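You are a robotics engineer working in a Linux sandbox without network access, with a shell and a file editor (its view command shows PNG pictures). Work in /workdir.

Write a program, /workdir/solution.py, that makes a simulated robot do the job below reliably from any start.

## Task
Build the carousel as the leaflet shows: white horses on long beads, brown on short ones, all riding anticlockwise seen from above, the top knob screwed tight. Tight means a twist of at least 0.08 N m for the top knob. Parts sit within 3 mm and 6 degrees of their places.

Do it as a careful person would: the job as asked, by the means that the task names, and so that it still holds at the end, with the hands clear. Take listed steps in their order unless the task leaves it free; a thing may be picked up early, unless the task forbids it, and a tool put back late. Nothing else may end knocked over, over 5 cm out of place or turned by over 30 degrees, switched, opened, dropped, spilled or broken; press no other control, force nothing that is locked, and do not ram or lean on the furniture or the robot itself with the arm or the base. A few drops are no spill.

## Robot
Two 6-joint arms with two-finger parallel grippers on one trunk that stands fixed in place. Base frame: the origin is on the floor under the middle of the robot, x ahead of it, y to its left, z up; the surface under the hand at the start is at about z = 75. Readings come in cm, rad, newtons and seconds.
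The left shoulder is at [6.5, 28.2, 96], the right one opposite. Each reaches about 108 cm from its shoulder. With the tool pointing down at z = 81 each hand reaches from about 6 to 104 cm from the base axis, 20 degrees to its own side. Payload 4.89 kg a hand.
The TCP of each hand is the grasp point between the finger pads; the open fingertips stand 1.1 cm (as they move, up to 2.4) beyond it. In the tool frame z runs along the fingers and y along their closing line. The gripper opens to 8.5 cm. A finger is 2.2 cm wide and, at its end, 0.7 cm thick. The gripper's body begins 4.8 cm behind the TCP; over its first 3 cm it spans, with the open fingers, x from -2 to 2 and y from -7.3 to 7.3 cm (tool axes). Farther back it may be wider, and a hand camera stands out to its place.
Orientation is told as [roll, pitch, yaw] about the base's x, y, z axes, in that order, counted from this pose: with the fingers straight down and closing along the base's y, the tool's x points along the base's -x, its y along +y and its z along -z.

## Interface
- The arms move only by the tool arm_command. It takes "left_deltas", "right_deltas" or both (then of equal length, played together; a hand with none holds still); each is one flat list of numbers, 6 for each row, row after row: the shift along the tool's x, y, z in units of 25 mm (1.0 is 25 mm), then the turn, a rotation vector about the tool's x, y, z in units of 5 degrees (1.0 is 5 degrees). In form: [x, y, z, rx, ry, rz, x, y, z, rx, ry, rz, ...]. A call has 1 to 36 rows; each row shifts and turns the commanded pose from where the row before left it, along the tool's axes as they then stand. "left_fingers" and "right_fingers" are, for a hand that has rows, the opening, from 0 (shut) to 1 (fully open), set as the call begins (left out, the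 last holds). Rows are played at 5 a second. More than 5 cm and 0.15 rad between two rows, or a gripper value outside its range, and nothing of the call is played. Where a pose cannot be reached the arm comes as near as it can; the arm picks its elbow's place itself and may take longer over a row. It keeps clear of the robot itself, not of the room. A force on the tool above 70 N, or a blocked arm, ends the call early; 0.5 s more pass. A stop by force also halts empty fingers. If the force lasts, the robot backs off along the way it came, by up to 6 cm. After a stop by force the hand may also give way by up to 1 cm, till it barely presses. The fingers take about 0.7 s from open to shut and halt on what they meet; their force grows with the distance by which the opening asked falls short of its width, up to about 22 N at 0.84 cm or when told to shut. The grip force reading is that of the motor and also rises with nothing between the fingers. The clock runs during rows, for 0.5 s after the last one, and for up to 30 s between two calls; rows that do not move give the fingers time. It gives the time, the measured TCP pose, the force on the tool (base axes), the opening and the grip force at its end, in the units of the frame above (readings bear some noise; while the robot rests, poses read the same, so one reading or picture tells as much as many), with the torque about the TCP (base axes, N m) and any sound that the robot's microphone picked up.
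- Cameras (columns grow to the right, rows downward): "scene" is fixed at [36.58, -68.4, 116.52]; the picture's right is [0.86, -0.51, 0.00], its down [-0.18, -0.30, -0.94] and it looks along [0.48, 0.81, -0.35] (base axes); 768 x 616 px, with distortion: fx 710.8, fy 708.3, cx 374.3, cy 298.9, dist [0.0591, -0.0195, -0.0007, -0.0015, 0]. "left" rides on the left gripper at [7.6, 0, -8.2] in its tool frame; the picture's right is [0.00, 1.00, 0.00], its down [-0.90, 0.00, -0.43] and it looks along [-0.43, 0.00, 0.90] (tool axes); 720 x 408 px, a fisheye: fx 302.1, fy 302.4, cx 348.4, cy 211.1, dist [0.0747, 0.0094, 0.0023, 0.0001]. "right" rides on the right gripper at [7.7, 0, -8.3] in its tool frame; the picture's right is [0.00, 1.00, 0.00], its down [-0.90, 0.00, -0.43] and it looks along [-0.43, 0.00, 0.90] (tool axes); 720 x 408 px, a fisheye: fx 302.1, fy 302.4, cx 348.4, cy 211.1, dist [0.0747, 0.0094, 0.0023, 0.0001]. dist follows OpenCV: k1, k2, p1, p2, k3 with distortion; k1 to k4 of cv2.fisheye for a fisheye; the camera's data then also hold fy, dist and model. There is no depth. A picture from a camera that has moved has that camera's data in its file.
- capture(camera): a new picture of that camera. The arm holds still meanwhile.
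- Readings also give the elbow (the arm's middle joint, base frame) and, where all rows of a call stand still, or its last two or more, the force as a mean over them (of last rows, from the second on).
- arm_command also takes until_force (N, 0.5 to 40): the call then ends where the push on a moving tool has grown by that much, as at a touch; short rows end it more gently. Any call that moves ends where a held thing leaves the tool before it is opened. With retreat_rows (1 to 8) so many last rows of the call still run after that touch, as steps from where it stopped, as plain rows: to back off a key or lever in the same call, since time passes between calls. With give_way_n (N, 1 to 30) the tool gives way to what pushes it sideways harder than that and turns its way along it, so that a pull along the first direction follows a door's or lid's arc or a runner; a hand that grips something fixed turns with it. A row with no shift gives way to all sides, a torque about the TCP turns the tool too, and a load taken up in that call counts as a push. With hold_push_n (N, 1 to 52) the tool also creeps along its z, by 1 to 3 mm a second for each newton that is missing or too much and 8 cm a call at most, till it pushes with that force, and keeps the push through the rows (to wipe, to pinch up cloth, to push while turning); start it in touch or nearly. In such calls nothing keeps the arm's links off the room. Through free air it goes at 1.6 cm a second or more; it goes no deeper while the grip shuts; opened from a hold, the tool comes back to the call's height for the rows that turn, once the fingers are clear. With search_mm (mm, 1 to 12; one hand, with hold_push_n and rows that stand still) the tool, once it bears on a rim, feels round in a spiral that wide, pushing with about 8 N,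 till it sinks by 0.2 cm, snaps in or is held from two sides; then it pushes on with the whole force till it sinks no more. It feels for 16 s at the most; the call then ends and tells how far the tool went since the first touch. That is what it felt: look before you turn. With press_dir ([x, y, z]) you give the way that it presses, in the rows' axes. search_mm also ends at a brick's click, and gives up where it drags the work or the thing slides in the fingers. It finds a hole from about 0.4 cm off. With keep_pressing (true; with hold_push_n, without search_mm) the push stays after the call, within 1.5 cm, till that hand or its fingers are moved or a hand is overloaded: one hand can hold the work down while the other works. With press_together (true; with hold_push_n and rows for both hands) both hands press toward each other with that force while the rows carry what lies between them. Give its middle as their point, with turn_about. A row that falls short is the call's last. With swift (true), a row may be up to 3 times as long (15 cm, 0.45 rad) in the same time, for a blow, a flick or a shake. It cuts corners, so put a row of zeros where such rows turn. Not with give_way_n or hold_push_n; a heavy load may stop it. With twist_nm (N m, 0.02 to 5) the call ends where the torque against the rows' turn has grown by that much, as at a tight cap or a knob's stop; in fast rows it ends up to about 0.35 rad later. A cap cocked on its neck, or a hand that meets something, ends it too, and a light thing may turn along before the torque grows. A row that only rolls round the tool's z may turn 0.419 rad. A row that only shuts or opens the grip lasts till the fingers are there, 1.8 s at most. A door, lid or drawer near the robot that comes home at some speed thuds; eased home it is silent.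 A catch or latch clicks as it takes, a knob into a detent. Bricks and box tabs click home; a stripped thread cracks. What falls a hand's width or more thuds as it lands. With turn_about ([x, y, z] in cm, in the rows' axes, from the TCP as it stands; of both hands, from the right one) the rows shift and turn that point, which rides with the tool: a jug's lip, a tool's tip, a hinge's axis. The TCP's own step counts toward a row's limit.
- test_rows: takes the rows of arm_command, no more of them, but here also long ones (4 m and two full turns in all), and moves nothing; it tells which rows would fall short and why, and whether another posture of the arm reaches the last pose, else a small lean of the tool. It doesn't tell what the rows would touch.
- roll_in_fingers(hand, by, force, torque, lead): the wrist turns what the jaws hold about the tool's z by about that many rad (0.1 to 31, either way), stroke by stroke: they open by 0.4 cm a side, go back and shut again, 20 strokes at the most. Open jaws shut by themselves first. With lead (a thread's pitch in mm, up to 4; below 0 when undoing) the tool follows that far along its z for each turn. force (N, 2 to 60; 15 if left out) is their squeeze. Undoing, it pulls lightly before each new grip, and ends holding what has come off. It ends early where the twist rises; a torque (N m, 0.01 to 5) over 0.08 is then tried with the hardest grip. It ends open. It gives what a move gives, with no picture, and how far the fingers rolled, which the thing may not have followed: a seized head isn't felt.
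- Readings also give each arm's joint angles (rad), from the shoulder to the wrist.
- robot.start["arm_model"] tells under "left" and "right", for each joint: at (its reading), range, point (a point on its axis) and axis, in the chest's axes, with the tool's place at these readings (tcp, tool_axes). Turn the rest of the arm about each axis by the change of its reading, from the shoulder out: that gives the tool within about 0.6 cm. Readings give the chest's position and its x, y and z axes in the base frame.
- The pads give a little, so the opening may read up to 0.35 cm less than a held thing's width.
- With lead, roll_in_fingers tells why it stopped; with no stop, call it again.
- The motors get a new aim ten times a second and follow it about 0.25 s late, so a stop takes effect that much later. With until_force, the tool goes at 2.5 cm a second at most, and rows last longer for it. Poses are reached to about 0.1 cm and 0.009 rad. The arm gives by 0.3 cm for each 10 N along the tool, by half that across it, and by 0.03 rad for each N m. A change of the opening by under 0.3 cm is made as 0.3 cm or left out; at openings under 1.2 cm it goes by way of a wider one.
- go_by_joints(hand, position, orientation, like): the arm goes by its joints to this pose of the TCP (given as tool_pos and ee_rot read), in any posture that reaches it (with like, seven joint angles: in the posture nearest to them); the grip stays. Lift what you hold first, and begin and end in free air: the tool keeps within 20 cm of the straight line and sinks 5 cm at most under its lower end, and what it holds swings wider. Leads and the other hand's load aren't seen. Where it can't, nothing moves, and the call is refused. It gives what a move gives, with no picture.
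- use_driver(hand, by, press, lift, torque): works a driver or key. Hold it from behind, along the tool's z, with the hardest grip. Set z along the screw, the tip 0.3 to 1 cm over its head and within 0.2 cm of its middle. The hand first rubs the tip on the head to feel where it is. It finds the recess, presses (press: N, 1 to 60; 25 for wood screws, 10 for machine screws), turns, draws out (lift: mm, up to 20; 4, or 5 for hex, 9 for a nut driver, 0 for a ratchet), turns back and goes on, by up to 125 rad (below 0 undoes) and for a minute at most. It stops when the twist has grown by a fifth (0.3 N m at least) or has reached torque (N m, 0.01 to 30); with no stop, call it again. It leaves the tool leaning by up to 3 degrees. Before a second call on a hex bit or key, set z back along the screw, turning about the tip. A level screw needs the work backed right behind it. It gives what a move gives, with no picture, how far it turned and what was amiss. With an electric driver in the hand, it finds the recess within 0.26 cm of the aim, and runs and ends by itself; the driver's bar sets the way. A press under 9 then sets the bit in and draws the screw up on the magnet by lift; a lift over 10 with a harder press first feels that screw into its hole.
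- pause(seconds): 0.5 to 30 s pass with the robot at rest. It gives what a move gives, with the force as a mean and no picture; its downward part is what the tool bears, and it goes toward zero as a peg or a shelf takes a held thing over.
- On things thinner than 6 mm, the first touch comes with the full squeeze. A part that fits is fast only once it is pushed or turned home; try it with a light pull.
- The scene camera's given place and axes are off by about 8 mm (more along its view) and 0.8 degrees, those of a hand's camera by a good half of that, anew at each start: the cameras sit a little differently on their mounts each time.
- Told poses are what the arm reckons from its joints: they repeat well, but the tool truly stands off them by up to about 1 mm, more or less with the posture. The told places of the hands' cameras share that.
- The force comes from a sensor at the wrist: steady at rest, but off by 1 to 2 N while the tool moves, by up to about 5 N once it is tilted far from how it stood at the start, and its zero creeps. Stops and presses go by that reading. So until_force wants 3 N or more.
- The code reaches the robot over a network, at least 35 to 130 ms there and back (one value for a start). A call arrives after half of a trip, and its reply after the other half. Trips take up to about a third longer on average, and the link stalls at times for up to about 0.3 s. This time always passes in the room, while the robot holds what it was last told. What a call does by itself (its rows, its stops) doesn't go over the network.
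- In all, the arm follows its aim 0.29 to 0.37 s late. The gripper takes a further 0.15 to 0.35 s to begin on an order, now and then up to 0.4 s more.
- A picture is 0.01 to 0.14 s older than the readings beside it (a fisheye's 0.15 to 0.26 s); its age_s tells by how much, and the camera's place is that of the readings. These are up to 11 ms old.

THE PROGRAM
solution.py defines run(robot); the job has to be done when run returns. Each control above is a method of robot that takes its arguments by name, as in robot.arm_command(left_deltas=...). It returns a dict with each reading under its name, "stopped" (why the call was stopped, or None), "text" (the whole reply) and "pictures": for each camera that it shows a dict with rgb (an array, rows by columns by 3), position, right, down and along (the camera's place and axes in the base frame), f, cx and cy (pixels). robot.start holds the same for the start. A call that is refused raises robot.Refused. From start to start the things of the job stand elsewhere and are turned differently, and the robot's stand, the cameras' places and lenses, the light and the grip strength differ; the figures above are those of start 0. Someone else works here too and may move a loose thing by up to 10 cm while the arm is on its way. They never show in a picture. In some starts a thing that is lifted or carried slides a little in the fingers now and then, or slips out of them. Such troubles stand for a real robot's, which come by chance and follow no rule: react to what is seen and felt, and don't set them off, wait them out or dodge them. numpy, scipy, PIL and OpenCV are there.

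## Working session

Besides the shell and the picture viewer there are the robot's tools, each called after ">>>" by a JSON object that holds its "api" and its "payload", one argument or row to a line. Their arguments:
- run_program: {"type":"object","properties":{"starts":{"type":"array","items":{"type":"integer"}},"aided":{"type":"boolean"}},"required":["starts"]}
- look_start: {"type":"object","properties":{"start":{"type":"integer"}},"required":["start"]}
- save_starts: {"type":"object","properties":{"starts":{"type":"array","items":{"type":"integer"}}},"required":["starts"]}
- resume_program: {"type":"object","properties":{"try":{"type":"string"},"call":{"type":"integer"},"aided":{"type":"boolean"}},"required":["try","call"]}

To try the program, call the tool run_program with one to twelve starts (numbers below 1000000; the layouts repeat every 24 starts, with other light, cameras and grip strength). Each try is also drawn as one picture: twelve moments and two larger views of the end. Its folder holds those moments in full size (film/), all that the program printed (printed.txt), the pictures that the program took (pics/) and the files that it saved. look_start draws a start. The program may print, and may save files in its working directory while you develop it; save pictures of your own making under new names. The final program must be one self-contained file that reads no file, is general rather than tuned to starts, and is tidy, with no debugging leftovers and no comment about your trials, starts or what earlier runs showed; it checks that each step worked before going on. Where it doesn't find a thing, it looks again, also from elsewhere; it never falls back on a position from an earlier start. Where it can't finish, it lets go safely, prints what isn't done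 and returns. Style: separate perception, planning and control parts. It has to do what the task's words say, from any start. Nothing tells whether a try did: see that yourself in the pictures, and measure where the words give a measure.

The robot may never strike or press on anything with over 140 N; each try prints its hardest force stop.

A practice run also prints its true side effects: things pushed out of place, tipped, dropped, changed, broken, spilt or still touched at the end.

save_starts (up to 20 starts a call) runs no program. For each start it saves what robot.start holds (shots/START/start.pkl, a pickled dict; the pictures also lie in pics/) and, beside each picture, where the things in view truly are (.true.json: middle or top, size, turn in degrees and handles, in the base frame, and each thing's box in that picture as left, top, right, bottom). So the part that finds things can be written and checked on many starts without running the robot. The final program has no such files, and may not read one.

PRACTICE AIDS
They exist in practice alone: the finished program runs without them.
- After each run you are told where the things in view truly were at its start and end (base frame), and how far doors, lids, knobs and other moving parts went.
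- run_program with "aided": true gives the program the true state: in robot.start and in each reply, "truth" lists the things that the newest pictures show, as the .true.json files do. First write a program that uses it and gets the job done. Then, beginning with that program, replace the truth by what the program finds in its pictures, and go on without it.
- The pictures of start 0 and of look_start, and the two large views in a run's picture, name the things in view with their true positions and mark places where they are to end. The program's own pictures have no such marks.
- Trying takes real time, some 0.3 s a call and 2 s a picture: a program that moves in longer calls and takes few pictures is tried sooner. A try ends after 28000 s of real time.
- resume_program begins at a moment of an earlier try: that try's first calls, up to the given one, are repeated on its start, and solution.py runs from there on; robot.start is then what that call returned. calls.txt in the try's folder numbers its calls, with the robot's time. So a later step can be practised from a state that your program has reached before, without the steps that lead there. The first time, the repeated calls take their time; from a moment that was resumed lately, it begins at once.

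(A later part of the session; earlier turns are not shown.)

```bash
cd /workdir; grep -n "INJECT\|TROUBLE\|cand knob\|FETCH\|LOOK.*knob\|seated knob\|examine knob" runs/023_start198/log.txt | cut -c1-190 | tail -110
```

```text
1413:   LOOK 209 call 1119 cpu 335 knob [80.6, -5.8, 97.4] y66 t2 z95.4; canopy [85.8, -6.4, 91.4] y-60 t6 z88.3; horse [81.4, -2.9, 85.7] y-121 t6 z82.7
1419:   LOOK 210 call 1122 cpu 335 knob [80.6, -5.8, 98.9] y66 t2 z96.9; canopy [85.8, -6.4, 91.4] y-60 t6 z88.3; horse [81.4, -2.9, 85.7] y-121 t6 z82.7
1456:   LOOK 211 call 1152 cpu 335 knob [80.6, -5.8, 97.3] y66 t3 z95.3; canopy [85.9, -6.4, 91.4] y-60 t6 z88.3; horse [81.4, -3.0, 85.7] y-121 t6 z82.7
1462:   LOOK 212 call 1155 cpu 336 knob [80.6, -5.8, 97.4] y66 t3 z95.4; canopy [85.9, -6.4, 91.4] y-60 t6 z88.3; horse [81.4, -3.0, 85.7] y-121 t6 z82.7
1468:   LOOK 213 call 1158 cpu 336 knob [80.6, -5.8, 99.0] y66 t2 z97.0; canopy [85.9, -6.4, 91.4] y-60 t6 z88.3; horse [81.4, -3.0, 85.7] y-121 t6 z82.7
1488:   seated knob [sup 0.06 n 78] [ 0.01 -0.1   0.01] [ 0.15 -0.2   0.  ]
1491:   seated knob [sup 0.07 n 68] [ 0.03 -0.17  0.  ] [ 0.02 -0.25  0.  ]
1496:   LOOK 217 call 1185 cpu 337 knob [76.7, 5.6, 77.4] y-165 t135 z74.7; horse [81.4, -3.0, 85.7] y-120 t6 z82.7; pole [81.5, -2.9, 85.3] y165 t8 z79.9
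1518:   seated knob [sup 0.05 n 242] [-0.01 -0.09  0.02] [0.13 0.11 0.  ]
1519:TROUBLE Mislaid the knob isn't on its seat
1544:   cand knob 0.41 0.49 202.5 [76.6   5.6  76.94] -0.08
1545:   cand knob 0.13 0.4 136.5 [76.58  5.71 77.66] 0.99
1546:   cand knob 0.1 0.36 43.5 [81.5  -2.54 80.3 ] -0.0
1547:   cand knob 0.09 0.49 202.5 [76.6   5.6  76.94] -0.09
1548:   cand knob 0.07 0.4 136.5 [76.58  5.71 77.65] 0.99
1550:FETCH knob [76.6   5.6  76.94] right (174, -2) w 3.9 open 5.0 cost 1.6 [-0.06  0.03  4.5 ]
1552:   LOOK 236 call 1246 cpu 355 knob [76.7, 5.6, 77.4] y-165 t135 z74.7; bead [81.2, -2.6, 82.9] y-54 t6 z81.3; pole [81.5, -2.9, 85.3] y165 t8 z79.9
1553:   examine knob [sup 0.29 n 100] [ 0.27 -0.01  0.01]
1554:TROUBLE Mislaid a part is no longer where it was seen
1580:   cand knob 0.45 0.51 260.5 [76.55  5.56 76.92] -0.16
1581:   cand knob 0.13 0.51 260.5 [76.55  5.57 76.93] -0.16
1582:   cand knob 0.11 0.36 97.0 [80.31 -1.85 80.09] -0.24
1583:   cand knob 0.1 0.5 258.5 [76.55  5.56 76.91] -0.15
1584:   cand knob 0.06 0.51 260.5 [76.55  5.55 76.91] -0.16
1586:FETCH knob [76.55  5.56 76.92] left (-176, 0) w 3.9 open 5.0 cost 2.4 [0.01 0.03 4.5 ]
1588:   LOOK 247 call 1282 cpu 367 knob [76.7, 5.6, 77.4] y-165 t135 z74.7; bead [81.2, -2.6, 82.9] y-54 t6 z81.3; pole [81.5, -2.9, 85.3] y165 t8 z79.9
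1589:   examine knob [sup 0.34 n 100] [0.26 0.16 0.  ]
1590:TROUBLE Mislaid a part is no longer where it was seen
1616:   cand knob 0.44 0.37 169.0 [76.58  5.67 77.75] 0.99
1617:   cand knob 0.1 0.38 253.5 [76.57  5.76 77.29] -0.0
1618:   cand knob 0.09 0.39 235.5 [76.56  5.81 77.3 ] -0.0
1619:   cand knob 0.08 0.36 62.0 [80.59 -1.73 79.95] -0.09
1620:   cand knob 0.07 0.44 203.5 [76.05  5.11 77.3 ] -0.0
1621:   cand knob 0.06 0.39 235.5 [76.56  5.8  77.3 ] -0.0
1623:FETCH knob [76.05  5.11 77.3 ] right (-171, -3) w 2.9 open 4.0 cost 1.6 [-0.1  -0.01  4.5 ]
1625:   LOOK 258 call 1318 cpu 384 knob [76.7, 5.6, 77.4] y-165 t135 z74.7; bead [81.2, -2.6, 82.9] y-54 t6 z81.3; pole [81.5, -2.9, 85.3] y165 t8 z79.9
1626:   examine knob [sup 0.20 n 104] [ 0.05 -0.09  0.  ]
1627:TROUBLE Mislaid a part is no longer where it was seen
1636:   LOOK 262 call 1331 cpu 384 knob [76.7, 5.6, 77.4] y-165 t135 z74.7; pole [88.8, -2.1, 84.8] y108 t10 z79.5; horse [81.4, -3.0, 85.7] y-120 t6 z82.7
1653:   cand knob 0.4 0.4 168.0 [76.53  5.69 77.61] 0.99
1654:   cand knob 0.12 0.39 166.5 [76.53  5.7  77.62] 0.99
1655:   cand knob 0.1 0.3 79.0 [80.41 -1.69 80.09] -0.14
1656:   cand knob 0.07 0.4 167.0 [76.53  5.69 77.61] 0.99
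1657:   cand knob 0.06 0.15 67.0 [87.21  0.14 80.3 ] -0.0
1659:FETCH knob [76.53  5.69 77.61] left (12, 38) w 2.8 open 4.3 cost 0.9 [-1.43 -0.3   4.25]
1661:   LOOK 269 call 1355 cpu 390 knob [76.7, 5.6, 77.4] y-165 t135 z74.7; bead [81.2, -2.6, 82.9] y-54 t6 z81.3; pole [81.5, -2.9, 85.3] y165 t8 z79.9
1662:   examine knob [sup 0.44 n 61] [-0.01  0.03 -0.  ]
1668:TROUBLE Mislaid the fingers didn't close on the part
1694:   cand knob 0.4 0.48 223.5 [75.99  6.03 77.05] -0.12
1695:   cand knob 0.11 0.41 42.0 [81.14 -2.62 81.32] 1.0
1696:   cand knob 0.11 0.39 174.0 [75.99  6.04 77.8 ] 1.0
1697:   cand knob 0.09 0.41 223.5 [76.    6.03 77.05] -0.12
1698:   cand knob 0.05 0.39 43.5 [81.14 -2.61 81.32] 1.0
1700:FETCH knob [75.99  6.03 77.05] left (176, 0) w 3.9 open 5.0 cost 1.9 [0.01 0.08 4.5 ]
1702:   LOOK 280 call 1397 cpu 405 knob [76.1, 6.0, 77.4] y-156 t135 z74.7; bead [81.2, -2.6, 82.9] y-54 t6 z81.3; pole [81.5, -2.9, 85.3] y165 t8 z79.9
1703:   examine knob [sup 0.31 n 92] [0.15 0.09 0.  ]
1704:TROUBLE Mislaid a part is no longer where it was seen
1730:   cand knob 0.39 0.42 215.5 [75.97  6.09 77.21] -0.16
1731:   cand knob 0.1 0.42 219.0 [75.98  6.13 77.29] -0.0
1732:   cand knob 0.09 0.44 46.5 [81.57 -2.47 80.3 ] 0.0
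1733:   cand knob 0.08 0.42 220.0 [75.98  6.13 77.29] -0.0
1734:   cand knob 0.07 0.23 91.0 [88.04  0.51 80.3 ] -0.0
1736:FETCH knob [75.97  6.09 77.21] right (-3, 2) w 3.9 open 5.0 cost 1.9 [-0.07  0.17  4.5 ]
1738:   LOOK 291 call 1434 cpu 417 knob [76.1, 6.0, 77.4] y-156 t135 z74.7; bead [81.2, -2.6, 82.9] y-54 t6 z81.3; pole [81.5, -2.9, 85.3] y165 t8 z79.9
1739:   examine knob [sup 0.28 n 91] [ 0.02 -0.15  0.  ]
1740:TROUBLE Mislaid a part is no longer where it was seen
1749:   LOOK 295 call 1448 cpu 417 knob [76.1, 6.0, 77.4] y-156 t135 z74.7; pole [88.8, -2.1, 84.8] y108 t10 z79.5; horse [88.5, -1.8, 83.6] y156 t6 z80.5
1766:   cand knob 0.4 0.49 228.5 [75.96  6.11 77.24] -0.13
1767:   cand knob 0.12 0.32 89.0 [80.32 -1.85 80.23] -0.25
1768:   cand knob 0.12 0.48 221.5 [75.94  6.1  77.21] -0.13
1769:   cand knob 0.11 0.49 228.5 [75.96  6.11 77.24] -0.13
1770:   cand knob 0.07 0.48 221.5 [75.94  6.1  77.21] -0.13
1772:FETCH knob [75.96  6.11 77.24] left (64, -45) w 2.8 open 3.8 cost 4.0 [0.77 1.54 4.16]
1774:   LOOK 302 call 1471 cpu 423 knob [76.1, 6.0, 77.4] y-156 t135 z74.7; bead [81.2, -2.6, 82.9] y-54 t6 z81.3; pole [81.5, -2.9, 85.3] y165 t8 z79.9
1775:   examine knob [sup 0.41 n 87] [-0.07 -0.33  0.  ]
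1782:   LOOK 303 call 1478 cpu 424 knob [80.5, -6.3, 97.2] y44 t38 z94.5; canopy [85.9, -6.4, 91.4] y-60 t6 z88.3; horse [81.4, -3.0, 85.7] y-120 t6 z82.7
1786:TROUBLE Trouble the part can't be set down as it is held
1787:   LOOK 304 call 1480 cpu 424 knob [80.5, -6.3, 97.2] y44 t38 z94.5; canopy [85.9, -6.4, 91.4] y-60 t6 z88.3; horse [81.4, -3.0, 85.7] y-120 t6 z82.7
1791:   LOOK 305 call 1483 cpu 424 knob [69.9, -6.3, 80.0] y-136 t89 z78.0; bead [81.2, -2.6, 82.9] y-54 t6 z81.3; bead [82.0, -9.9, 81.5] y-164 t6 z80.7
1797:FETCH knob [69.88 -6.44 77.8 ] left (135, -30) w 2.8 open 4.3 cost 0.4 [-0.83  0.82  4.35]
1799:   LOOK 306 call 1490 cpu 424 knob [69.4, -6.9, 77.3] y-135 t90 z75.8; bead [81.2, -2.6, 82.9] y-54 t6 z81.3; horse [81.4, -3.1, 85.7] y-120 t6 z82.7
1800:   examine knob [sup 0.24 n 92] [-0.59  0.08 -0.01]
1801:TROUBLE Mislaid a part is no longer where it was seen
1827:   cand knob 0.57 0.6 220.5 [69.31 -6.79 77.3 ] -0.0
1828:   cand knob 0.21 0.6 220.5 [69.31 -6.79 77.3 ] -0.0
1829:   cand knob 0.16 0.64 242.0 [69.31 -6.79 77.3 ] -0.0
1831:FETCH knob [69.31 -6.79 77.3 ] left (135, -30) w 2.8 open 4.3 cost 0.7 [-0.82  0.83  4.35]
1833:   LOOK 317 call 1526 cpu 430 knob [69.4, -6.9, 77.3] y-135 t90 z75.8; bead [81.2, -2.6, 82.9] y-54 t6 z81.3; horse [81.4, -3.1, 85.7] y-120 t6 z82.7
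1834:   examine knob [sup 0.55 n 84] [-0.04  0.05 -0.05]
1841:   LOOK 318 call 1533 cpu 430 knob [80.6, -6.3, 96.9] y8 t0 z95.0; canopy [85.9, -6.4, 91.4] y-60 t6 z88.3; horse [81.4, -3.1, 85.6] y-120 t6 z82.7
1846:   LOOK 319 call 1536 cpu 430 knob [80.6, -6.2, 97.2] y8 t1 z95.3; canopy [85.9, -6.4, 91.4] y-60 t6 z88.3; horse [81.4, -3.1, 85.6] y-120 t6 z82.7
1851:   LOOK 320 call 1539 cpu 430 knob [80.5, -6.0, 98.9] y8 t1 z97.0; canopy [85.9, -6.4, 91.4] y-60 t6 z88.3; horse [81.4, -3.1, 85.6] y-120 t6 z82.7
1886:   LOOK 321 call 1567 cpu 431 knob [80.6, -6.1, 97.3] y8 t1 z95.3; canopy [85.9, -6.4, 91.4] y-60 t6 z88.3; horse [81.4, -3.1, 85.6] y-120 t6 z82.7
1891:   LOOK 322 call 1570 cpu 431 knob [80.6, -6.1, 97.3] y8 t1 z95.3; canopy [85.9, -6.4, 91.4] y-60 t6 z88.3; horse [81.4, -3.1, 85.6] y-120 t6 z82.7
1897:   LOOK 323 call 1573 cpu 431 knob [80.6, -6.1, 98.8] y8 t1 z96.9; canopy [85.9, -6.4, 91.4] y-60 t6 z88.3; horse [81.4, -3.1, 85.6] y-120 t6 z82.7
1925:   seated knob [sup 0.08 n 74] [0.11 0.12 0.03] [-0.22 -0.44  0.  ]
1928:   seated knob [sup 0.04 n 66] [0.11 0.18 0.03] [-0.1 -0.2  0. ]
1955:   seated knob [sup 0.03 n 311] [-0.04 -0.05 -0.03] [ 0.03 -0.07 -0.  ]
1956:TROUBLE Mislaid the knob isn't on its seat
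1981:   cand knob 0.39 0.59 208.0 [104.54 -26.28  76.4 ] -0.0
1982:   cand knob 0.12 0.59 208.0 [104.54 -26.28  76.4 ] -0.0
1983:   cand knob 0.1 0.59 208.0 [104.54 -26.28  76.4 ] -0.0
1984:   cand knob 0.09 0.59 208.0 [104.54 -26.28  76.4 ] -0.0
1985:   cand knob 0.07 0.2 101.0 [80.13 -0.89 80.3 ] -0.0
1986:   cand knob 0.07 0.2 105.0 [80.13 -0.9  80.3 ] -0.0
1988:FETCH knob [104.54 -26.28  76.4 ] right (47, 44) w 2.9 open 4.0 cost 2.1 [-1.15 -1.24  4.17]
1990:   LOOK 346 call 1667 cpu 446 knob [104.5, -26.3, 76.4] y138 t90 z74.6; bead [89.0, -8.6, 81.8] y114 t0 z80.3; pole [89.0, -8.6, 84.2] y-94 t0 z78.9
1991:   examine knob [sup 0.59 n 90] [ 0.02  0.04 -0.01]
1996:   LOOK 347 call 1673 cpu 446 knob [104.5, -26.3, 79.0] y138 t90 z77.1; bead [89.0, -8.6, 81.8] y114 t0 z80.3; pole [89.0, -8.6, 84.2] y-94 t0 z78.9
2000:   LOOK 348 call 1676 cpu 447 knob [65.9, -24.5, 79.2] y-89 t87 z77.3; bead [81.8, -9.6, 81.0] y-164 t0 z80.3; horse [81.9, -9.6, 83.0] y-20 t0 z80.2
```

```bash
cd /workdir; grep -n "INJECT\|TROUBLE\|FETCH\|ROUND\|HEADING\|DRAG\|STRAIGHTEN\|LINE UP" runs/023_start198/log.txt | cut -c1-150 | head -90; grep -n "LOOK" runs/023_start198/log.txt | grep -n " t[4-9] " | head -8 | cut -c1-200
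```

```text
45:FETCH deck [90.67 22.95 77.59] left (-36, 50) w 3.2 open 4.7 cost 0.6 [-1.54  1.12  4.08]
55:LINE UP deck None (5, 51) cost 0.7 open 4.8 [-1.92 -0.15  4.07] 8
56:INJECT deck [82.19, 4.81, 95.89]
57:      .45 l t 106.2 n 53 [82.19  4.81 95.89] e [10.61 11.4  -2.7 ] F [ 0.4  1.6 -0.6] -0.19 w 0.0  the held thing left the tool (INJECTED) 
59:TROUBLE Slipped the deck slipped out of the fingers
103:FETCH deck [93.01  2.19 78.5 ] right (0, 38) w 3.2 open 4.7 cost 0.7 [0.  0.  4.5]
115:LINE UP deck None (-9, 52) cost 0.7 open 4.6 [-1.95  0.2   4.05] 8
150:FETCH column [67.32 24.87 80.1 ] left (-180, 30) w 2.7 open 4.2 cost 0.2 [ 1.16 -0.    4.35]
161:LINE UP column None (-42, 30) cost 0.3 open 4.1 [-0.87  0.78  4.35] 8
182:FETCH pole [73.89 19.57 81.19] left (-156, 30) w 0.8 open 2.3 cost 0.2 [1.06 0.47 4.35]
190:LINE UP pole 1 (-43, 29) cost 0.2 open 2.2 [-0.84  0.78  4.35] 8
191:INJECT pole [77.86, 12.85, 90.45]
192:      .150 l t 333.6 n 25 [77.86 12.85 90.45] e [ 0.91 12.17  2.83] F [-0.3  0.1  0.3] 0.02 w 0.0  the held thing left the tool (INJECTED) 
194:TROUBLE Slipped the pole slipped out of the fingers
284:FETCH pole [73.89 14.54 81.19] left (-156, 30) w 0.8 open 2.3 cost 0.2 [1.06 0.47 4.35]
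292:LINE UP pole 1 (-43, 30) cost 0.2 open 2.2 [-0.85  0.79  4.35] 8
309:DRAG 1 right (36, 30) [78.06 78.06] 0.0 cost 0.5
320:FETCH pole [73.91  9.58 81.19] left (-36, 30) w 0.8 open 2.3 cost 0.2 [-0.94  0.68  4.35]
329:LINE UP pole 0 (-46, 30) cost 0.2 open 2.2 [-0.82  0.83  4.35] 8
362:DRAG 0 right (0, 30) [90.43 90.43] 0.0 cost 0.5
373:FETCH pole [76.14  7.63 76.3 ] left (76, -30) w 0.8 open 2.3 cost 2.2 [0.28 1.13 4.35]
385:TROUBLE Mislaid the fingers didn't close on the part
476:FETCH pole [76.22  7.61 76.29] left (78, -45) w 0.8 open 2.3 cost 2.6 [0.35 1.69 4.16]
485:TROUBLE Mislaid the fingers didn't close on the part
577:FETCH pole [76.26  7.62 76.29] left (79, -30) w 0.8 open 1.6 cost 2.9 [0.23 1.14 4.35]
586:TROUBLE Mislaid the fingers didn't close on the part
668:FETCH pole [76.67  7.56 76.29] left (78, -30) w 0.8 open 2.3 cost 1.5 [0.23 1.14 4.35]
677:LINE UP pole 3 (6, 60) cost 0.7 open 2.2 [-2.23 -0.22  3.9 ] 8
695:TROUBLE Mislaid no pole is to be seen
738:DRAG 3 right (0, 30) [90.75 90.75] 0.0 cost 0.5
749:FETCH pole [73.89  4.63 81.19] left (0, 30) w 0.8 open 2.3 cost 0.2 [-1.16 -0.    4.35]
760:LINE UP pole 2 (-2, 30) cost 0.2 open 2.2 [-1.16  0.06  4.35] 8
778:FETCH short bead [ 78.06 -18.89  76.6 ] right (-12, 38) w 1.8 open 3.3 cost 0.8 [-1.43  0.3   4.25]
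790:LINE UP short bead 3 (-4, 38) cost 1.5 open 3.2 [-1.47  0.09  4.25] 8
811:FETCH long bead [ 73.95 -30.48  77.4 ] right (-24, 38) w 1.8 open 3.3 cost 0.9 [-1.34  0.6   4.25]
819:LINE UP long bead 2 (2, 38) cost 1.5 open 3.0 [-1.45 -0.06  4.26] 8
843:DRAG 1 left (-60, 30) [89.88 89.88] 0.0 cost 0.5
854:FETCH short bead [ 72.93 -13.58  76.6 ] right (120, 38) w 1.8 open 3.3 cost 1.0 [ 0.73 -1.27  4.25]
866:LINE UP short bead 1 (0, 38) cost 1.6 open 3.1 [-1.46  0.01  4.26] 8
887:DRAG 0 left (-60, 30) [91.39 91.39] 0.0 cost 0.6
898:FETCH long bead [72.44 -9.57 77.4 ] right (72, 38) w 1.8 open 3.3 cost 0.8 [-0.45 -1.39  4.25]
908:LINE UP long bead 0 (-3, 38) cost 1.3 open 3.2 [-1.46  0.08  4.26] 8
933:FETCH brown horse [69.23 16.27 78.69] right (-27, 50) w 5.1 open 6.6 cost 1.6 [-3.06  1.59  2.89]
941:LINE UP brown horse 1 (51, 50) cost 0.8 open 6.5 [-2.18 -2.66  2.9 ] 8
963:FETCH white horse [64.17  5.92 78.7 ] left (-164, 45) w 5.1 open 6.6 cost 1.1 [3.06 0.86 3.18]
972:LINE UP white horse 0 (-39, 45) cost 0.7 open 6.5 [-2.47  2.01  3.18] 8
994:FETCH brown horse [ 89.92 -22.    78.7 ] right (175, 0) w 1.5 open 3.0 cost 0.4 [0.  0.  4.5]
1013:DRAG 3 left (-60, 30) [90. 90.] 0.0 cost 0.8
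1024:FETCH brown horse [ 65.95 -18.29  78.7 ] right (150, 50) w 5.1 open 6.6 cost 0.8 [ 2.99 -1.72  2.89]
1035:LINE UP brown horse 3 (-43, 50) cost 1.2 open 6.5 [-2.53  2.36  2.88] 8
1058:DRAG 2 left (-60, 30) [91.85 91.85] 0.0 cost 0.9
1069:FETCH white horse [65.81 -5.9  78.7 ] right (-17, 50) w 5.1 open 6.6 cost 0.9 [-3.29  1.01  2.89]
1078:LINE UP white horse 2 (-45, 50) cost 1.2 open 6.5 [-2.45  2.44  2.88] 8
1124:ROUND 4 [-0.1  -0.24  0.11 -0.12  0.15  0.2  -0.03  0.03] [1.28 1.39 0.02 0.03]
1126:FETCH canopy [ 86.49 -33.    78.08] right (-24, 30) w 2.8 open 4.3 cost 0.5 [-1.06  0.47  4.35]
1135:LINE UP canopy None (-1, 30) cost 0.7 open 4.1 [-1.16  0.03  4.35] 8
1155:FETCH knob [ 73.94 -36.53  77.79] right (168, 30) w 2.8 open 4.3 cost 0.3 [ 1.14 -0.24  4.35]
1163:LINE UP knob None (35, 30) cost 0.3 open 4.2 [-0.96 -0.66  4.35] 8
1171:INJECT knob [84.38, -5.91, 97.69]
1172:      .917 r t 2001.0 n 1 [84.38 -5.91 97.69] e [ 0.07  0.08 -0.08] F [-2.3  1.1  0.6] -0.05 w 2.75  the held thing left the tool (INJECTED) 
1203:LINE UP knob None (35, 31) cost 0.3 open 4.2 [-1.02 -0.67  4.33] 8
1208:LINE UP knob None (35, 31) cost 0.3 open 4.2 [-1.03 -0.66  4.33] 8
1213:LINE UP knob None (35, 32) cost 0.3 open 4.2 [-1.04 -0.66  4.33] 8
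1266:TROUBLE Mislaid the knob isn't on its seat
1298:FETCH knob [79.9  16.88 77.19] left (169, -15) w 2.8 open 4.3 cost 0.7 [-0.58  0.11  4.46]
1307:LINE UP knob None (5, 60) cost 0.6 open 4.2 [-2.24 -0.19  3.9 ] 8
1313:LINE UP knob None (5, 59) cost 0.6 open 4.2 [-2.19 -0.23  3.92] 8
1319:LINE UP knob None (5, 58) cost 0.6 open 4.2 [-2.18 -0.24  3.93] 8
1354:LINE UP knob None (5, 58) cost 0.6 open 4.2 [-2.17 -0.24  3.94] 8
1360:LINE UP knob None (5, 58) cost 0.6 open 4.2 [-2.18 -0.27  3.93] 8
1366:LINE UP knob None (5, 58) cost 0.6 open 4.2 [-2.17 -0.28  3.93] 8
1405:LINE UP knob None (5, 58) cost 0.6 open 4.2 [-2.17 -0.28  3.93] 8
1411:LINE UP knob None (5, 58) cost 0.6 open 4.2 [-2.17 -0.29  3.93] 8
1417:LINE UP knob None (5, 58) cost 0.6 open 4.2 [-2.17 -0.29  3.93] 8
1454:LINE UP knob None (5, 58) cost 0.6 open 4.2 [-2.16 -0.28  3.94] 8
1460:LINE UP knob None (5, 58) cost 0.6 open 4.2 [-2.18 -0.28  3.93] 8
1466:LINE UP knob None (5, 58) cost 0.6 open 4.2 [-2.17 -0.27  3.93] 8
1519:TROUBLE Mislaid the knob isn't on its seat
1550:FETCH knob [76.6   5.6  76.94] right (174, -2) w 3.9 open 5.0 cost 1.6 [-0.06  0.03  4.5 ]
1554:TROUBLE Mislaid a part is no longer where it was seen
1586:FETCH knob [76.55  5.56 76.92] left (-176, 0) w 3.9 open 5.0 cost 2.4 [0.01 0.03 4.5 ]
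1590:TROUBLE Mislaid a part is no longer where it was seen
1623:FETCH knob [76.05  5.11 77.3 ] right (-171, -3) w 2.9 open 4.0 cost 1.6 [-0.1  -0.01  4.5 ]
1627:TROUBLE Mislaid a part is no longer where it was seen
1659:FETCH knob [76.53  5.69 77.61] left (12, 38) w 2.8 open 4.3 cost 0.9 [-1.43 -0.3   4.25]
1668:TROUBLE Mislaid the fingers didn't close on the part
1700:FETCH knob [75.99  6.03 77.05] left (176, 0) w 3.9 open 5.0 cost 1.9 [0.01 0.08 4.5 ]
1704:TROUBLE Mislaid a part is no longer where it was seen
1736:FETCH knob [75.97  6.09 77.21] right (-3, 2) w 3.9 open 5.0 cost 1.9 [-0.07  0.17  4.5 ]
1740:TROUBLE Mislaid a part is no longer where it was seen
23:117:   LOOK 22 call 91 cpu 57 deck [72.9, -2.6, 96.9] y-77 t4 z94.6; pole [74.0, 4.5, 81.2] y-90 t0 z75.9; horse [65.9, -6.0, 78.7] y-107 t0 z75.9
179:1215:   LOOK 178 call 951 cpu 320 knob [80.9, -8.6, 98.7] y134 t1 z96.7; canopy [85.9, -6.1, 91.4] y-60 t6 z88.2; column [85.5, -5.8, 86.3] y117 t6 z81.9
185:1247:   LOOK 184 call 983 cpu 321 knob [80.0, 16.8, 77.3] y-110 t70 z75.0; pole [88.8, -2.0, 84.8] y109 t9 z79.5; horse [81.3, -2.8, 85.7] y-121 t6 z82.7
189:1256:   LOOK 188 call 996 cpu 321 pole [82.2, -10.1, 84.7] y-158 t171 z79.4; horse [82.2, -10.0, 83.5] y-20 t6 z80.4; canopy [85.8, -6.3, 91.4] y-60 t6 z88.3
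190:1258:   LOOK 189 call 999 cpu 321 canopy [85.8, -6.3, 91.4] y-60 t6 z88.3; pole [82.2, -10.1, 84.7] y-158 t171 z79.4; horse [82.2, -10.0, 83.5] y-20 t6 z80.4
193:1270:   LOOK 192 call 1009 cpu 324 knob [80.0, 16.8, 77.3] y-110 t70 z75.0; horse [81.3, -2.8, 85.7] y-121 t6 z82.7; pole [81.4, -2.7, 85.3] y165 t8 z80.0
195:1274:   LOOK 194 call 1015 cpu 324 knob [80.0, 16.8, 77.3] y-110 t70 z75.0; pole [88.8, -2.0, 84.8] y109 t9 z79.5; horse [88.5, -1.7, 83.6] y155 t6 z80.5
200:1285:   LOOK 199 call 1031 cpu 324 canopy [85.8, -6.3, 91.4] y-60 t6 z88.3; pole [82.2, -10.1, 84.7] y-158 t171 z79.4; horse [89.6, -9.1, 84.6] y34 t6 z81.7
```

```bash
cd /workdir; ls runs/023_start198 | head; ls runs/023_start198/film; cat runs/023_start198/printed.txt; grep -n "INJECT\|TROUBLE\|FETCH\|cand pole" runs/023_start201/log.txt | cut -c1-150 | head -60
```

```text
calls.txt
film
film.png
log.txt
looks
pics
printed.txt
solution.py
state_0034.pkl
state_0079.pkl
00_0s.png
01_50s.png
02_152s.png
03_270s.png
04_451s.png
05_753s.png
06_1206s.png
07_1492s.png
08_1847s.png
09_2272s.png
10_2804s.png
11_3323s.png
Stopped: the knob isn't on its seat. Not done: the top knob, screwing the knob tight.
29:   cand pole 0.48 0.79 285.5 [74.09 14.49 81.19] 1.0
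30:   cand pole 0.41 0.77 259.5 [74.09  9.5  81.18] 1.0
31:   cand pole 0.38 0.83 222.5 [74.08 19.48 81.19] 1.0
32:   cand pole 0.3 0.76 243.0 [74.09  4.55 81.18] 1.0
44:FETCH white horse [97.24 -4.16 77.79] right (-150, -30) w 1.5 open 3.0 cost 0.7 [-1.01 -0.58  4.35]
63:FETCH deck [92.67 28.47 77.59] left (-24, 50) w 3.2 open 4.7 cost 0.5 [-1.74  0.77  4.08]
77:TROUBLE Slipped the deck slipped out of the fingers
105:   cand pole 0.46 0.83 271.5 [74.11 14.51 81.19] 1.0
106:   cand pole 0.42 0.74 232.5 [74.11  9.5  81.19] 1.0
107:   cand pole 0.4 0.84 262.5 [74.12 19.5  81.19] 1.0
108:   cand pole 0.26 0.7 197.0 [74.1   4.47 81.18] 1.0
119:FETCH deck [92.51 28.15 77.59] left (-24, 50) w 3.2 open 4.7 cost 0.5 [-1.74  0.77  4.08]
154:FETCH column [79.51 15.24 80.09] left (-132, 30) w 2.7 open 4.2 cost 0.3 [0.78 0.87 4.35]
184:FETCH pole [74.1   4.47 81.18] right (48, 30) w 0.8 open 2.3 cost 0.2 [-0.78 -0.87  4.35]
329:TROUBLE Trouble the pole doesn't go on
341:FETCH pole [ 66.06 -22.54  81.2 ] right (-180, 38) w 0.8 open 2.3 cost 0.2 [ 1.47 -0.    4.25]
348:TROUBLE Mislaid a part is no longer where it was seen
375:   cand pole 0.48 0.83 196.0 [74.08 14.51 81.19] 1.0
376:   cand pole 0.36 0.78 231.5 [74.07  9.51 81.18] 1.0
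377:   cand pole 0.34 0.86 213.5 [74.06 19.47 81.19] 1.0
378:   cand pole 0.25 0.14 299.0 [ 64.18 -36.19  81.59] 1.0
379:   cand pole 0.12 0.13 293.5 [79.46 -6.71 84.2 ] 1.0
380:   cand pole 0.12 0.07 298.0 [90.44 -5.1  84.2 ] 1.0
381:   cand pole 0.1 0.09 319.0 [ 65.78 -14.06  81.2 ] 1.0
382:   cand pole 0.1 0.08 226.5 [82.29 -2.69 79.3 ] -0.0
383:   cand pole 0.1 0.1 307.5 [ 66.73 -37.51  76.3 ] 0.0
384:   cand pole 0.1 0.09 298.5 [ 62.55 -38.34  76.3 ] -0.0
420:   cand pole 0.51 0.84 173.5 [74.09 14.51 81.19] 1.0
421:   cand pole 0.4 0.79 188.0 [74.11  9.5  81.19] 1.0
422:   cand pole 0.39 0.81 202.5 [74.09 19.48 81.2 ] 1.0
423:   cand pole 0.28 0.13 305.0 [ 64.1  -36.09  81.2 ] 1.0
424:   cand pole 0.13 0.05 323.5 [90.53 -5.06 84.2 ] 1.0
425:   cand pole 0.13 0.06 220.0 [79.97 -6.63 84.2 ] 1.0
426:   cand pole 0.11 0.08 211.0 [82.57 -2.66 79.3 ] -0.0
427:   cand pole 0.11 0.12 330.0 [ 61.96 -38.44  76.3 ] 0.0
428:   cand pole 0.11 0.12 349.0 [ 66.77 -37.58  76.3 ] -0.0
429:   cand pole 0.1 0.07 284.0 [ 65.78 -14.02  81.2 ] 1.0
440:FETCH pole [74.09 19.48 81.2 ] left (-156, 30) w 0.8 open 2.3 cost 0.2 [1.06 0.47 4.35]
491:FETCH pole [74.09 14.51 81.19] left (-36, 30) w 0.8 open 2.3 cost 0.2 [-0.94  0.68  4.35]
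512:INJECT pole [80.64, -1.44, 84.97]
513:      .387 l t 711.3 n 6 [80.64 -1.44 84.97] e [-0.02  0.01  0.07] F [ 1.1 -0.2  0.6] -0.03 w 0.81 until_for the held thing left the tool (INJECTE
531:FETCH pole [74.11  9.5  81.19] left (-36, 30) w 0.8 open 2.3 cost 0.2 [-0.94  0.68  4.35]
558:TROUBLE Mislaid no pole is to be seen
585:   cand pole 0.23 0.12 282.5 [ 63.94 -36.27  81.58] 1.0
586:   cand pole 0.16 0.08 252.0 [74.14 14.51 81.2 ] 1.0
587:   cand pole 0.14 0.1 187.0 [84.35 -8.77 79.3 ] 0.0
588:   cand pole 0.14 0.17 198.5 [89.08 -6.24 79.3 ] 0.0
589:   cand pole 0.12 0.16 202.0 [86.03 -1.54 78.91] -0.05
625:   cand pole 0.25 0.14 333.0 [ 63.83 -36.23  81.2 ] 1.0
626:   cand pole 0.17 0.08 247.5 [74.13 14.55 81.2 ] 1.0
627:   cand pole 0.15 0.06 205.0 [84.43 -8.89 79.3 ] 0.0
628:   cand pole 0.14 0.13 242.5 [89.33 -5.69 79.43] -0.11
639:TROUBLE Mislaid no pole is to be seen
665:   cand pole 0.22 0.16 261.5 [ 63.85 -35.76  81.47] 1.0
666:   cand pole 0.2 0.18 227.5 [81.1  -4.96 79.3 ] 0.0
667:   cand pole 0.16 0.08 286.0 [74.13 14.47 81.2 ] 1.0
668:   cand pole 0.12 0.08 196.0 [84.19 -8.75 79.3 ] -0.0
669:   cand pole 0.12 0.05 267.5 [ 81.72 -12.3   79.3 ] 0.0
705:   cand pole 0.25 0.12 315.5 [ 63.77 -36.11  81.2 ] 1.0
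706:   cand pole 0.22 0.18 171.0 [81.16 -6.23 79.3 ] -0.0
```

```bash
cd /workdir; sed -n 184,262p runs/023_start201/log.txt | cut -c1-210
```

```text
FETCH pole [74.1   4.47 81.18] right (48, 30) w 0.8 open 2.3 cost 0.2 [-0.78 -0.87  4.35]
      .141 l t 300.7 n 23 [ 53.04  39.05 108.03] e [0.04 0.05 0.03] F [0.6 0.2 0. ] -0.04 w 4.12   
      .142 r t 305.2 n 19 [73.1   2.95 86.52] e [ 0.29 -0.09 -0.01] F [ 1.  -0.9  0.6] 0.07 w 2.33 right_fin  
   LOOK 30 call 144 cpu 49 pole [74.1, 4.7, 81.2] y-90 t3 z75.9; pole [74.0, 9.5, 81.2] y-90 t0 z75.9; horse [71.0, -4.5, 78.7] y-108 t0 z75.9
   examine pole [sup 0.72 n 13] [ 0.14  0.28 -0.  ]
   near brown horse [sup 0.00 n 0]
   near long bead [sup 0.00 n 0]
      .145 r t 307.6 n 1 [73.    3.23 86.53] e [ 0.05 -0.1  -0.  ] F [ 1.7 -1.3  0.9] 0.13 w 2.33   
      .146 r t 310.3 n 10 [73.77  4.13 82.14] e [ 0.04 -0.06 -0.05] F [ 1.  -0.5  1.8] 0.06 w 2.33 until_for  
      .147 r t 311.6 n 1 [73.77  4.13 82.12] e [ 0.03 -0.05 -0.05] F [ 1.  -0.2  1.8] 0.05 w 0.78 right_fin  
      .148 r t 312.9 n 3 [73.8   4.14 84.72] e [ 0.05 -0.03 -0.05] F [ 1.7 -1.3  1.3] 0.11 w 0.78   
LINE UP pole 2 (31, 30) cost 0.3 open 2.2 [-1.   -0.62  4.34] 8
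      .149 r t 314.7 n 5 [75.7  -8.7  87.42] e [-0.08 -0.05 -0.12] F [1.4 0.  1. ] 0.02 w 0.78   
   LOOK 31 call 151 cpu 50 pole [76.2, -8.4, 86.5] y-106 t2 z81.2; column [85.0, -5.5, 85.7] y57 t0 z81.5; horse [71.0, -4.5, 78.7] y-108 t0 z75.9
   held pole [sup 0.55 n 24] [ 0.05  0.12 -0.01] [ 1.36 -0.16 -0.  ]
   slid? [sup 0.54 n 24] [ 0.12  0.22 -0.02] [ 1.91 -0.54  0.01]
   deck [sup 0.86 n 260] [84.97 -5.64 78.1 ] -0.8039867283102834
      .152 r t 317.6 n 3 [79.08 -6.65 87.17] e [-0.03 -0.06  0.02] F [ 0.6 -1.   1.3] 0.04 w 0.78   
      .153 r t 318.5 n 1 [79.22 -6.61 86.85] e [ 0.11 -0.02  0.05] F [ 0.9 -0.3  1.2] 0.03 w 0.78   
      .154 r t 319.4 n 1 [79.1  -6.59 86.76] e [ 0.09 -0.01 -0.  ] F [1.1 0.  1.3] 0.01 w 0.78   
      .155 r t 321.4 n 8 [79.08 -6.6  86.38] e [ 0.06 -0.02  0.57] F [ 1.8 -0.5  2. ] 0.06 w 0.78 until_for stopped in row 7 (right hand): the force on the tool changed by as muc 
   peck [0. 0. 0.] depth 0.17 [-0.02 -0.   -0.17]
      .156 r t 322.2 n 1 [79.08 -6.59 86.79] e [ 0.    0.01 -0.01] F [ 0.8 -0.8  0.1] 0.03 w 0.78   
      .157 r t 323.1 n 1 [79.19 -6.54 86.77] e [-0.04 -0.02 -0.03] F [ 0.5 -0.6 -0.1] 0.01 w 0.78   
      .158 r t 325.1 n 8 [79.19 -6.56 86.37] e [-0.03 -0.04  0.52] F [ 1.6 -1.   1.7] 0.08 w 0.78 until_for stopped in row 7 (right hand): the force on the tool changed by as muc 
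   peck [0.12 0.07 0.  ] depth 0.18 [ 0.09  0.04 -0.18]
      .159 r t 326.0 n 1 [79.19 -6.53 86.8 ] e [ 0.    0.03 -0.  ] F [ 1.2 -0.5  0.5] 0.02 w 0.78   
      .160 r t 326.9 n 1 [79.03 -6.69 86.8 ] e [ 0.04 -0.02 -0.  ] F [ 0.8 -0.2  1.1] -0.02 w 0.78   
      .161 r t 327.8 n 1 [78.92 -6.65 86.81] e [-0.03 -0.01  0.01] F [ 1.  -0.4  1. ] 0.01 w 0.78   
      .162 r t 328.8 n 1 [78.92 -6.65 86.81] e [-0.08  0.01  0.02] F [ 1.  -0.3  1.2] 0.01 w 0.78   
      .163 r t 329.7 n 1 [79.02 -6.71 86.8 ] e [-0.03 -0.04  0.01] F [ 0.8 -0.2  0.9] 0.0 w 0.78   
      .164 r t 331.8 n 8 [79.04 -6.68 86.38] e [-0.   -0.    0.54] F [ 1.6 -0.7  1.7] 0.05 w 0.78 until_for stopped in row 7 (right hand): the force on the tool changed by as muc 
   peck [-0.12 -0.07 -0.  ] depth 0.17 [-0.06 -0.09 -0.17]
      .165 r t 332.7 n 1 [79.03 -6.69 86.78] e [-0.01 -0.01 -0.02] F [ 0.9 -0.7  1.1] 0.03 w 0.78   
      .166 r t 333.7 n 1 [79.04 -6.5  86.8 ] e [ 0.   -0.03 -0.  ] F [ 1.2 -0.6  1.2] 0.04 w 0.78   
      .167 r t 335.7 n 8 [79.02 -6.49 86.36] e [-0.02 -0.01  0.51] F [ 0.7 -0.4  2.2] 0.01 w 0.78 until_for stopped in row 7 (right hand): the force on the tool changed by as muc 
   peck [-0.07  0.12  0.  ] depth 0.20 [-0.13  0.13 -0.2 ]
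      .168 r t 336.6 n 1 [79.02 -6.49 86.77] e [ 0.    0.   -0.03] F [ 0.6 -0.1  1.7] -0.02 w 0.78   
      .169 r t 337.6 n 1 [79.19 -6.72 86.79] e [ 0.01 -0.01 -0.01] F [ 0.7 -0.4  1.1] 0.0 w 0.78   
      .170 r t 339.8 n 8 [79.19 -6.71 86.36] e [0.   0.   0.51] F [ 1.4 -0.4  1.6] 0.03 w 0.78 until_for stopped in row 8 (right hand): the force on the tool changed by as muc 
   peck [ 0.07 -0.12 -0.  ] depth 0.19 [ 0.09 -0.11 -0.19]
      .171 r t 340.8 n 1 [79.18 -6.69 86.78] e [-0.01  0.02 -0.02] F [ 0.9 -0.8  1.3] 0.03 w 0.78   
      .172 r t 341.7 n 1 [79.12 -6.52 87.13] e [ 0.01  0.07 -0.02] F [ 2.1 -0.9  0.7] 0.08 w 0.78   
LINE UP pole 2 (31, 29) cost 0.3 open 2.2 [-0.99 -0.56  4.35] 8
      .173 r t 343.0 n 3 [75.64 -8.64 87.63] e [0.01 0.04 0.06] F [ 1.7 -0.4  0.6] 0.05 w 0.78   
   LOOK 32 call 175 cpu 50 pole [76.1, -8.4, 86.7] y-107 t3 z81.3; column [85.0, -5.5, 85.7] y58 t0 z81.5; horse [71.0, -4.5, 78.7] y-108 t0 z75.9
   held pole [sup 0.56 n 24] [ 0.02  0.02 -0.01] [ 0.28 -0.29  0.  ]
   slid? [sup 0.56 n 24] [ 0.11  0.08 -0.02] [ 0.64 -0.81  0.  ]
   deck [sup 0.83 n 255] [85.   -5.62 78.09] 0.9119163831806277
      .176 r t 346.1 n 3 [79.14 -6.66 87.17] e [-0.02 -0.03  0.01] F [ 1.  -0.8  0.9] 0.05 w 0.78   
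      .177 r t 346.9 n 1 [79.13 -6.65 86.81] e [-0.03 -0.02  0.  ] F [0.5 0.2 0.7] -0.03 w 0.78   
      .178 r t 347.8 n 1 [79.15 -6.55 86.81] e [-0.01  0.04  0.  ] F [ 0.2 -0.8  0.7] 0.02 w 0.78   
      .179 r t 348.8 n 1 [79.14 -6.65 86.83] e [-0.01 -0.01  0.02] F [ 0.7 -0.5  0.7] 0.01 w 0.78   
      .180 r t 349.6 n 1 [79.17 -6.58 86.82] e [0.03 0.02 0.03] F [0.6 0.  1.1] -0.02 w 0.78   
      .181 r t 351.8 n 8 [79.15 -6.57 86.37] e [0.01 0.02 0.53] F [ 1.2 -0.6  1.8] 0.03 w 0.78 until_for stopped in row 8 (right hand): the force on the tool changed by as muc 
   peck [0. 0. 0.] depth 0.19 [ 0.02  0.03 -0.19]
      .182 r t 352.7 n 1 [79.15 -6.57 86.79] e [ 0.    0.   -0.02] F [0.8 0.3 1. ] -0.04 w 0.78   
      .183 r t 353.6 n 1 [79.2  -6.47 86.79] e [-0.01 -0.02 -0.02] F [ 0.9 -0.2  1.4] -0.01 w 0.78   
      .184 r t 354.4 n 1 [79.2  -6.47 86.79] e [-0.03 -0.05 -0.04] F [ 1.1 -0.2  1. ] 0.0 w 0.78   
      .185 r t 355.4 n 1 [79.22 -6.37 86.8 ] e [-0.04  0.02 -0.05] F [ 1.3 -1.   0.9] 0.06 w 0.78   
      .186 r t 356.2 n 1 [79.28 -6.54 86.89] e [ 0.02 -0.08  0.04] F [0.7 0.2 0.7] -0.03 w 0.78   
      .187 r t 358.4 n 8 [79.24 -6.51 86.37] e [-0.02 -0.04  0.46] F [ 0.9 -0.4  2.1] 0.01 w 0.78 until_for stopped in row 8 (right hand): the force on the tool changed by as muc 
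   peck [0.05 0.18 0.  ] depth 0.19 [ 0.07  0.12 -0.19]
      .188 r t 359.3 n 1 [79.27 -6.52 86.77] e [ 0.03 -0.01 -0.04] F [ 0.5 -0.4  0.8] 0.0 w 0.78   
      .189 r t 360.2 n 1 [79.15 -6.8  86.78] e [ 0.03  0.02 -0.03] F [ 1.9 -0.3  0.4] 0.03 w 0.78   
      .190 r t 362.2 n 8 [79.11 -6.8  86.37] e [-0.01  0.01  0.52] F [ 1.5 -0.4  2.1] 0.03 w 0.78 until_for stopped in row 7 (right hand): the force on the tool changed by as muc 
   peck [-0.05 -0.18 -0.  ] depth 0.19 [-0.07 -0.18 -0.19]
      .191 r t 363.1 n 1 [79.11 -6.82 86.79] e [ 0.   -0.02 -0.02] F [ 1.1 -0.5  0.4] 0.01 w 0.78   
      .192 r t 363.9 n 1 [78.98 -6.64 86.81] e [ 0.   -0.05  0.  ] F [ 1.7 -0.8  0.2] 0.07 w 0.78   
      .193 r t 366.0 n 8 [78.97 -6.64 86.37] e [-0.01 -0.05  0.51] F [1.3 0.1 1.6] -0.01 w 0.78 until_for stopped in row 7 (right hand): the force on the tool changed by as muc 
   peck [-0.18  0.05  0.  ] depth 0.19 [-0.19  0.02 -0.19]
      .194 r t 366.9 n 1 [78.96 -6.65 86.78] e [-0.01 -0.01 -0.03] F [1.  0.3 0.9] -0.02 w 0.78   
      .195 r t 367.8 n 1 [79.37 -6.65 86.82] e [0.02 0.03 0.01] F [ 0.8 -0.7  1.8] 0.02 w 0.78   
      .196 r t 369.9 n 8 [79.32 -6.64 86.36] e [-0.03  0.03  0.5 ] F [ 0.8 -0.6  2.2] 0.02 w 0.78 until_for stopped in row 7 (right hand): the force on the tool changed by as muc 
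   peck [ 0.18 -0.05 -0.  ] depth 0.20 [ 0.14 -0.03 -0.2 ]
      .197 r t 370.8 n 1 [79.32 -6.63 86.8 ] e [ 0.    0.01 -0.01] F [ 1.  -1.2  0.6] 0.06 w 0.78   
      .198 r t 371.7 n 1 [79.2  -6.64 87.15] e [ 0.04 -0.01 -0.01] F [ 0.2 -0.5  1.2] -0.01 w 0.78   
LINE UP pole 2 (32, 29) cost 0.3 open 2.2 [-0.97 -0.57  4.36] 8
      .199 r t 373.0 n 3 [75.71 -8.85 87.63] e [-0.02 -0.06  0.05] F [1.1 0.2 1.2] -0.01 w 0.78   
```

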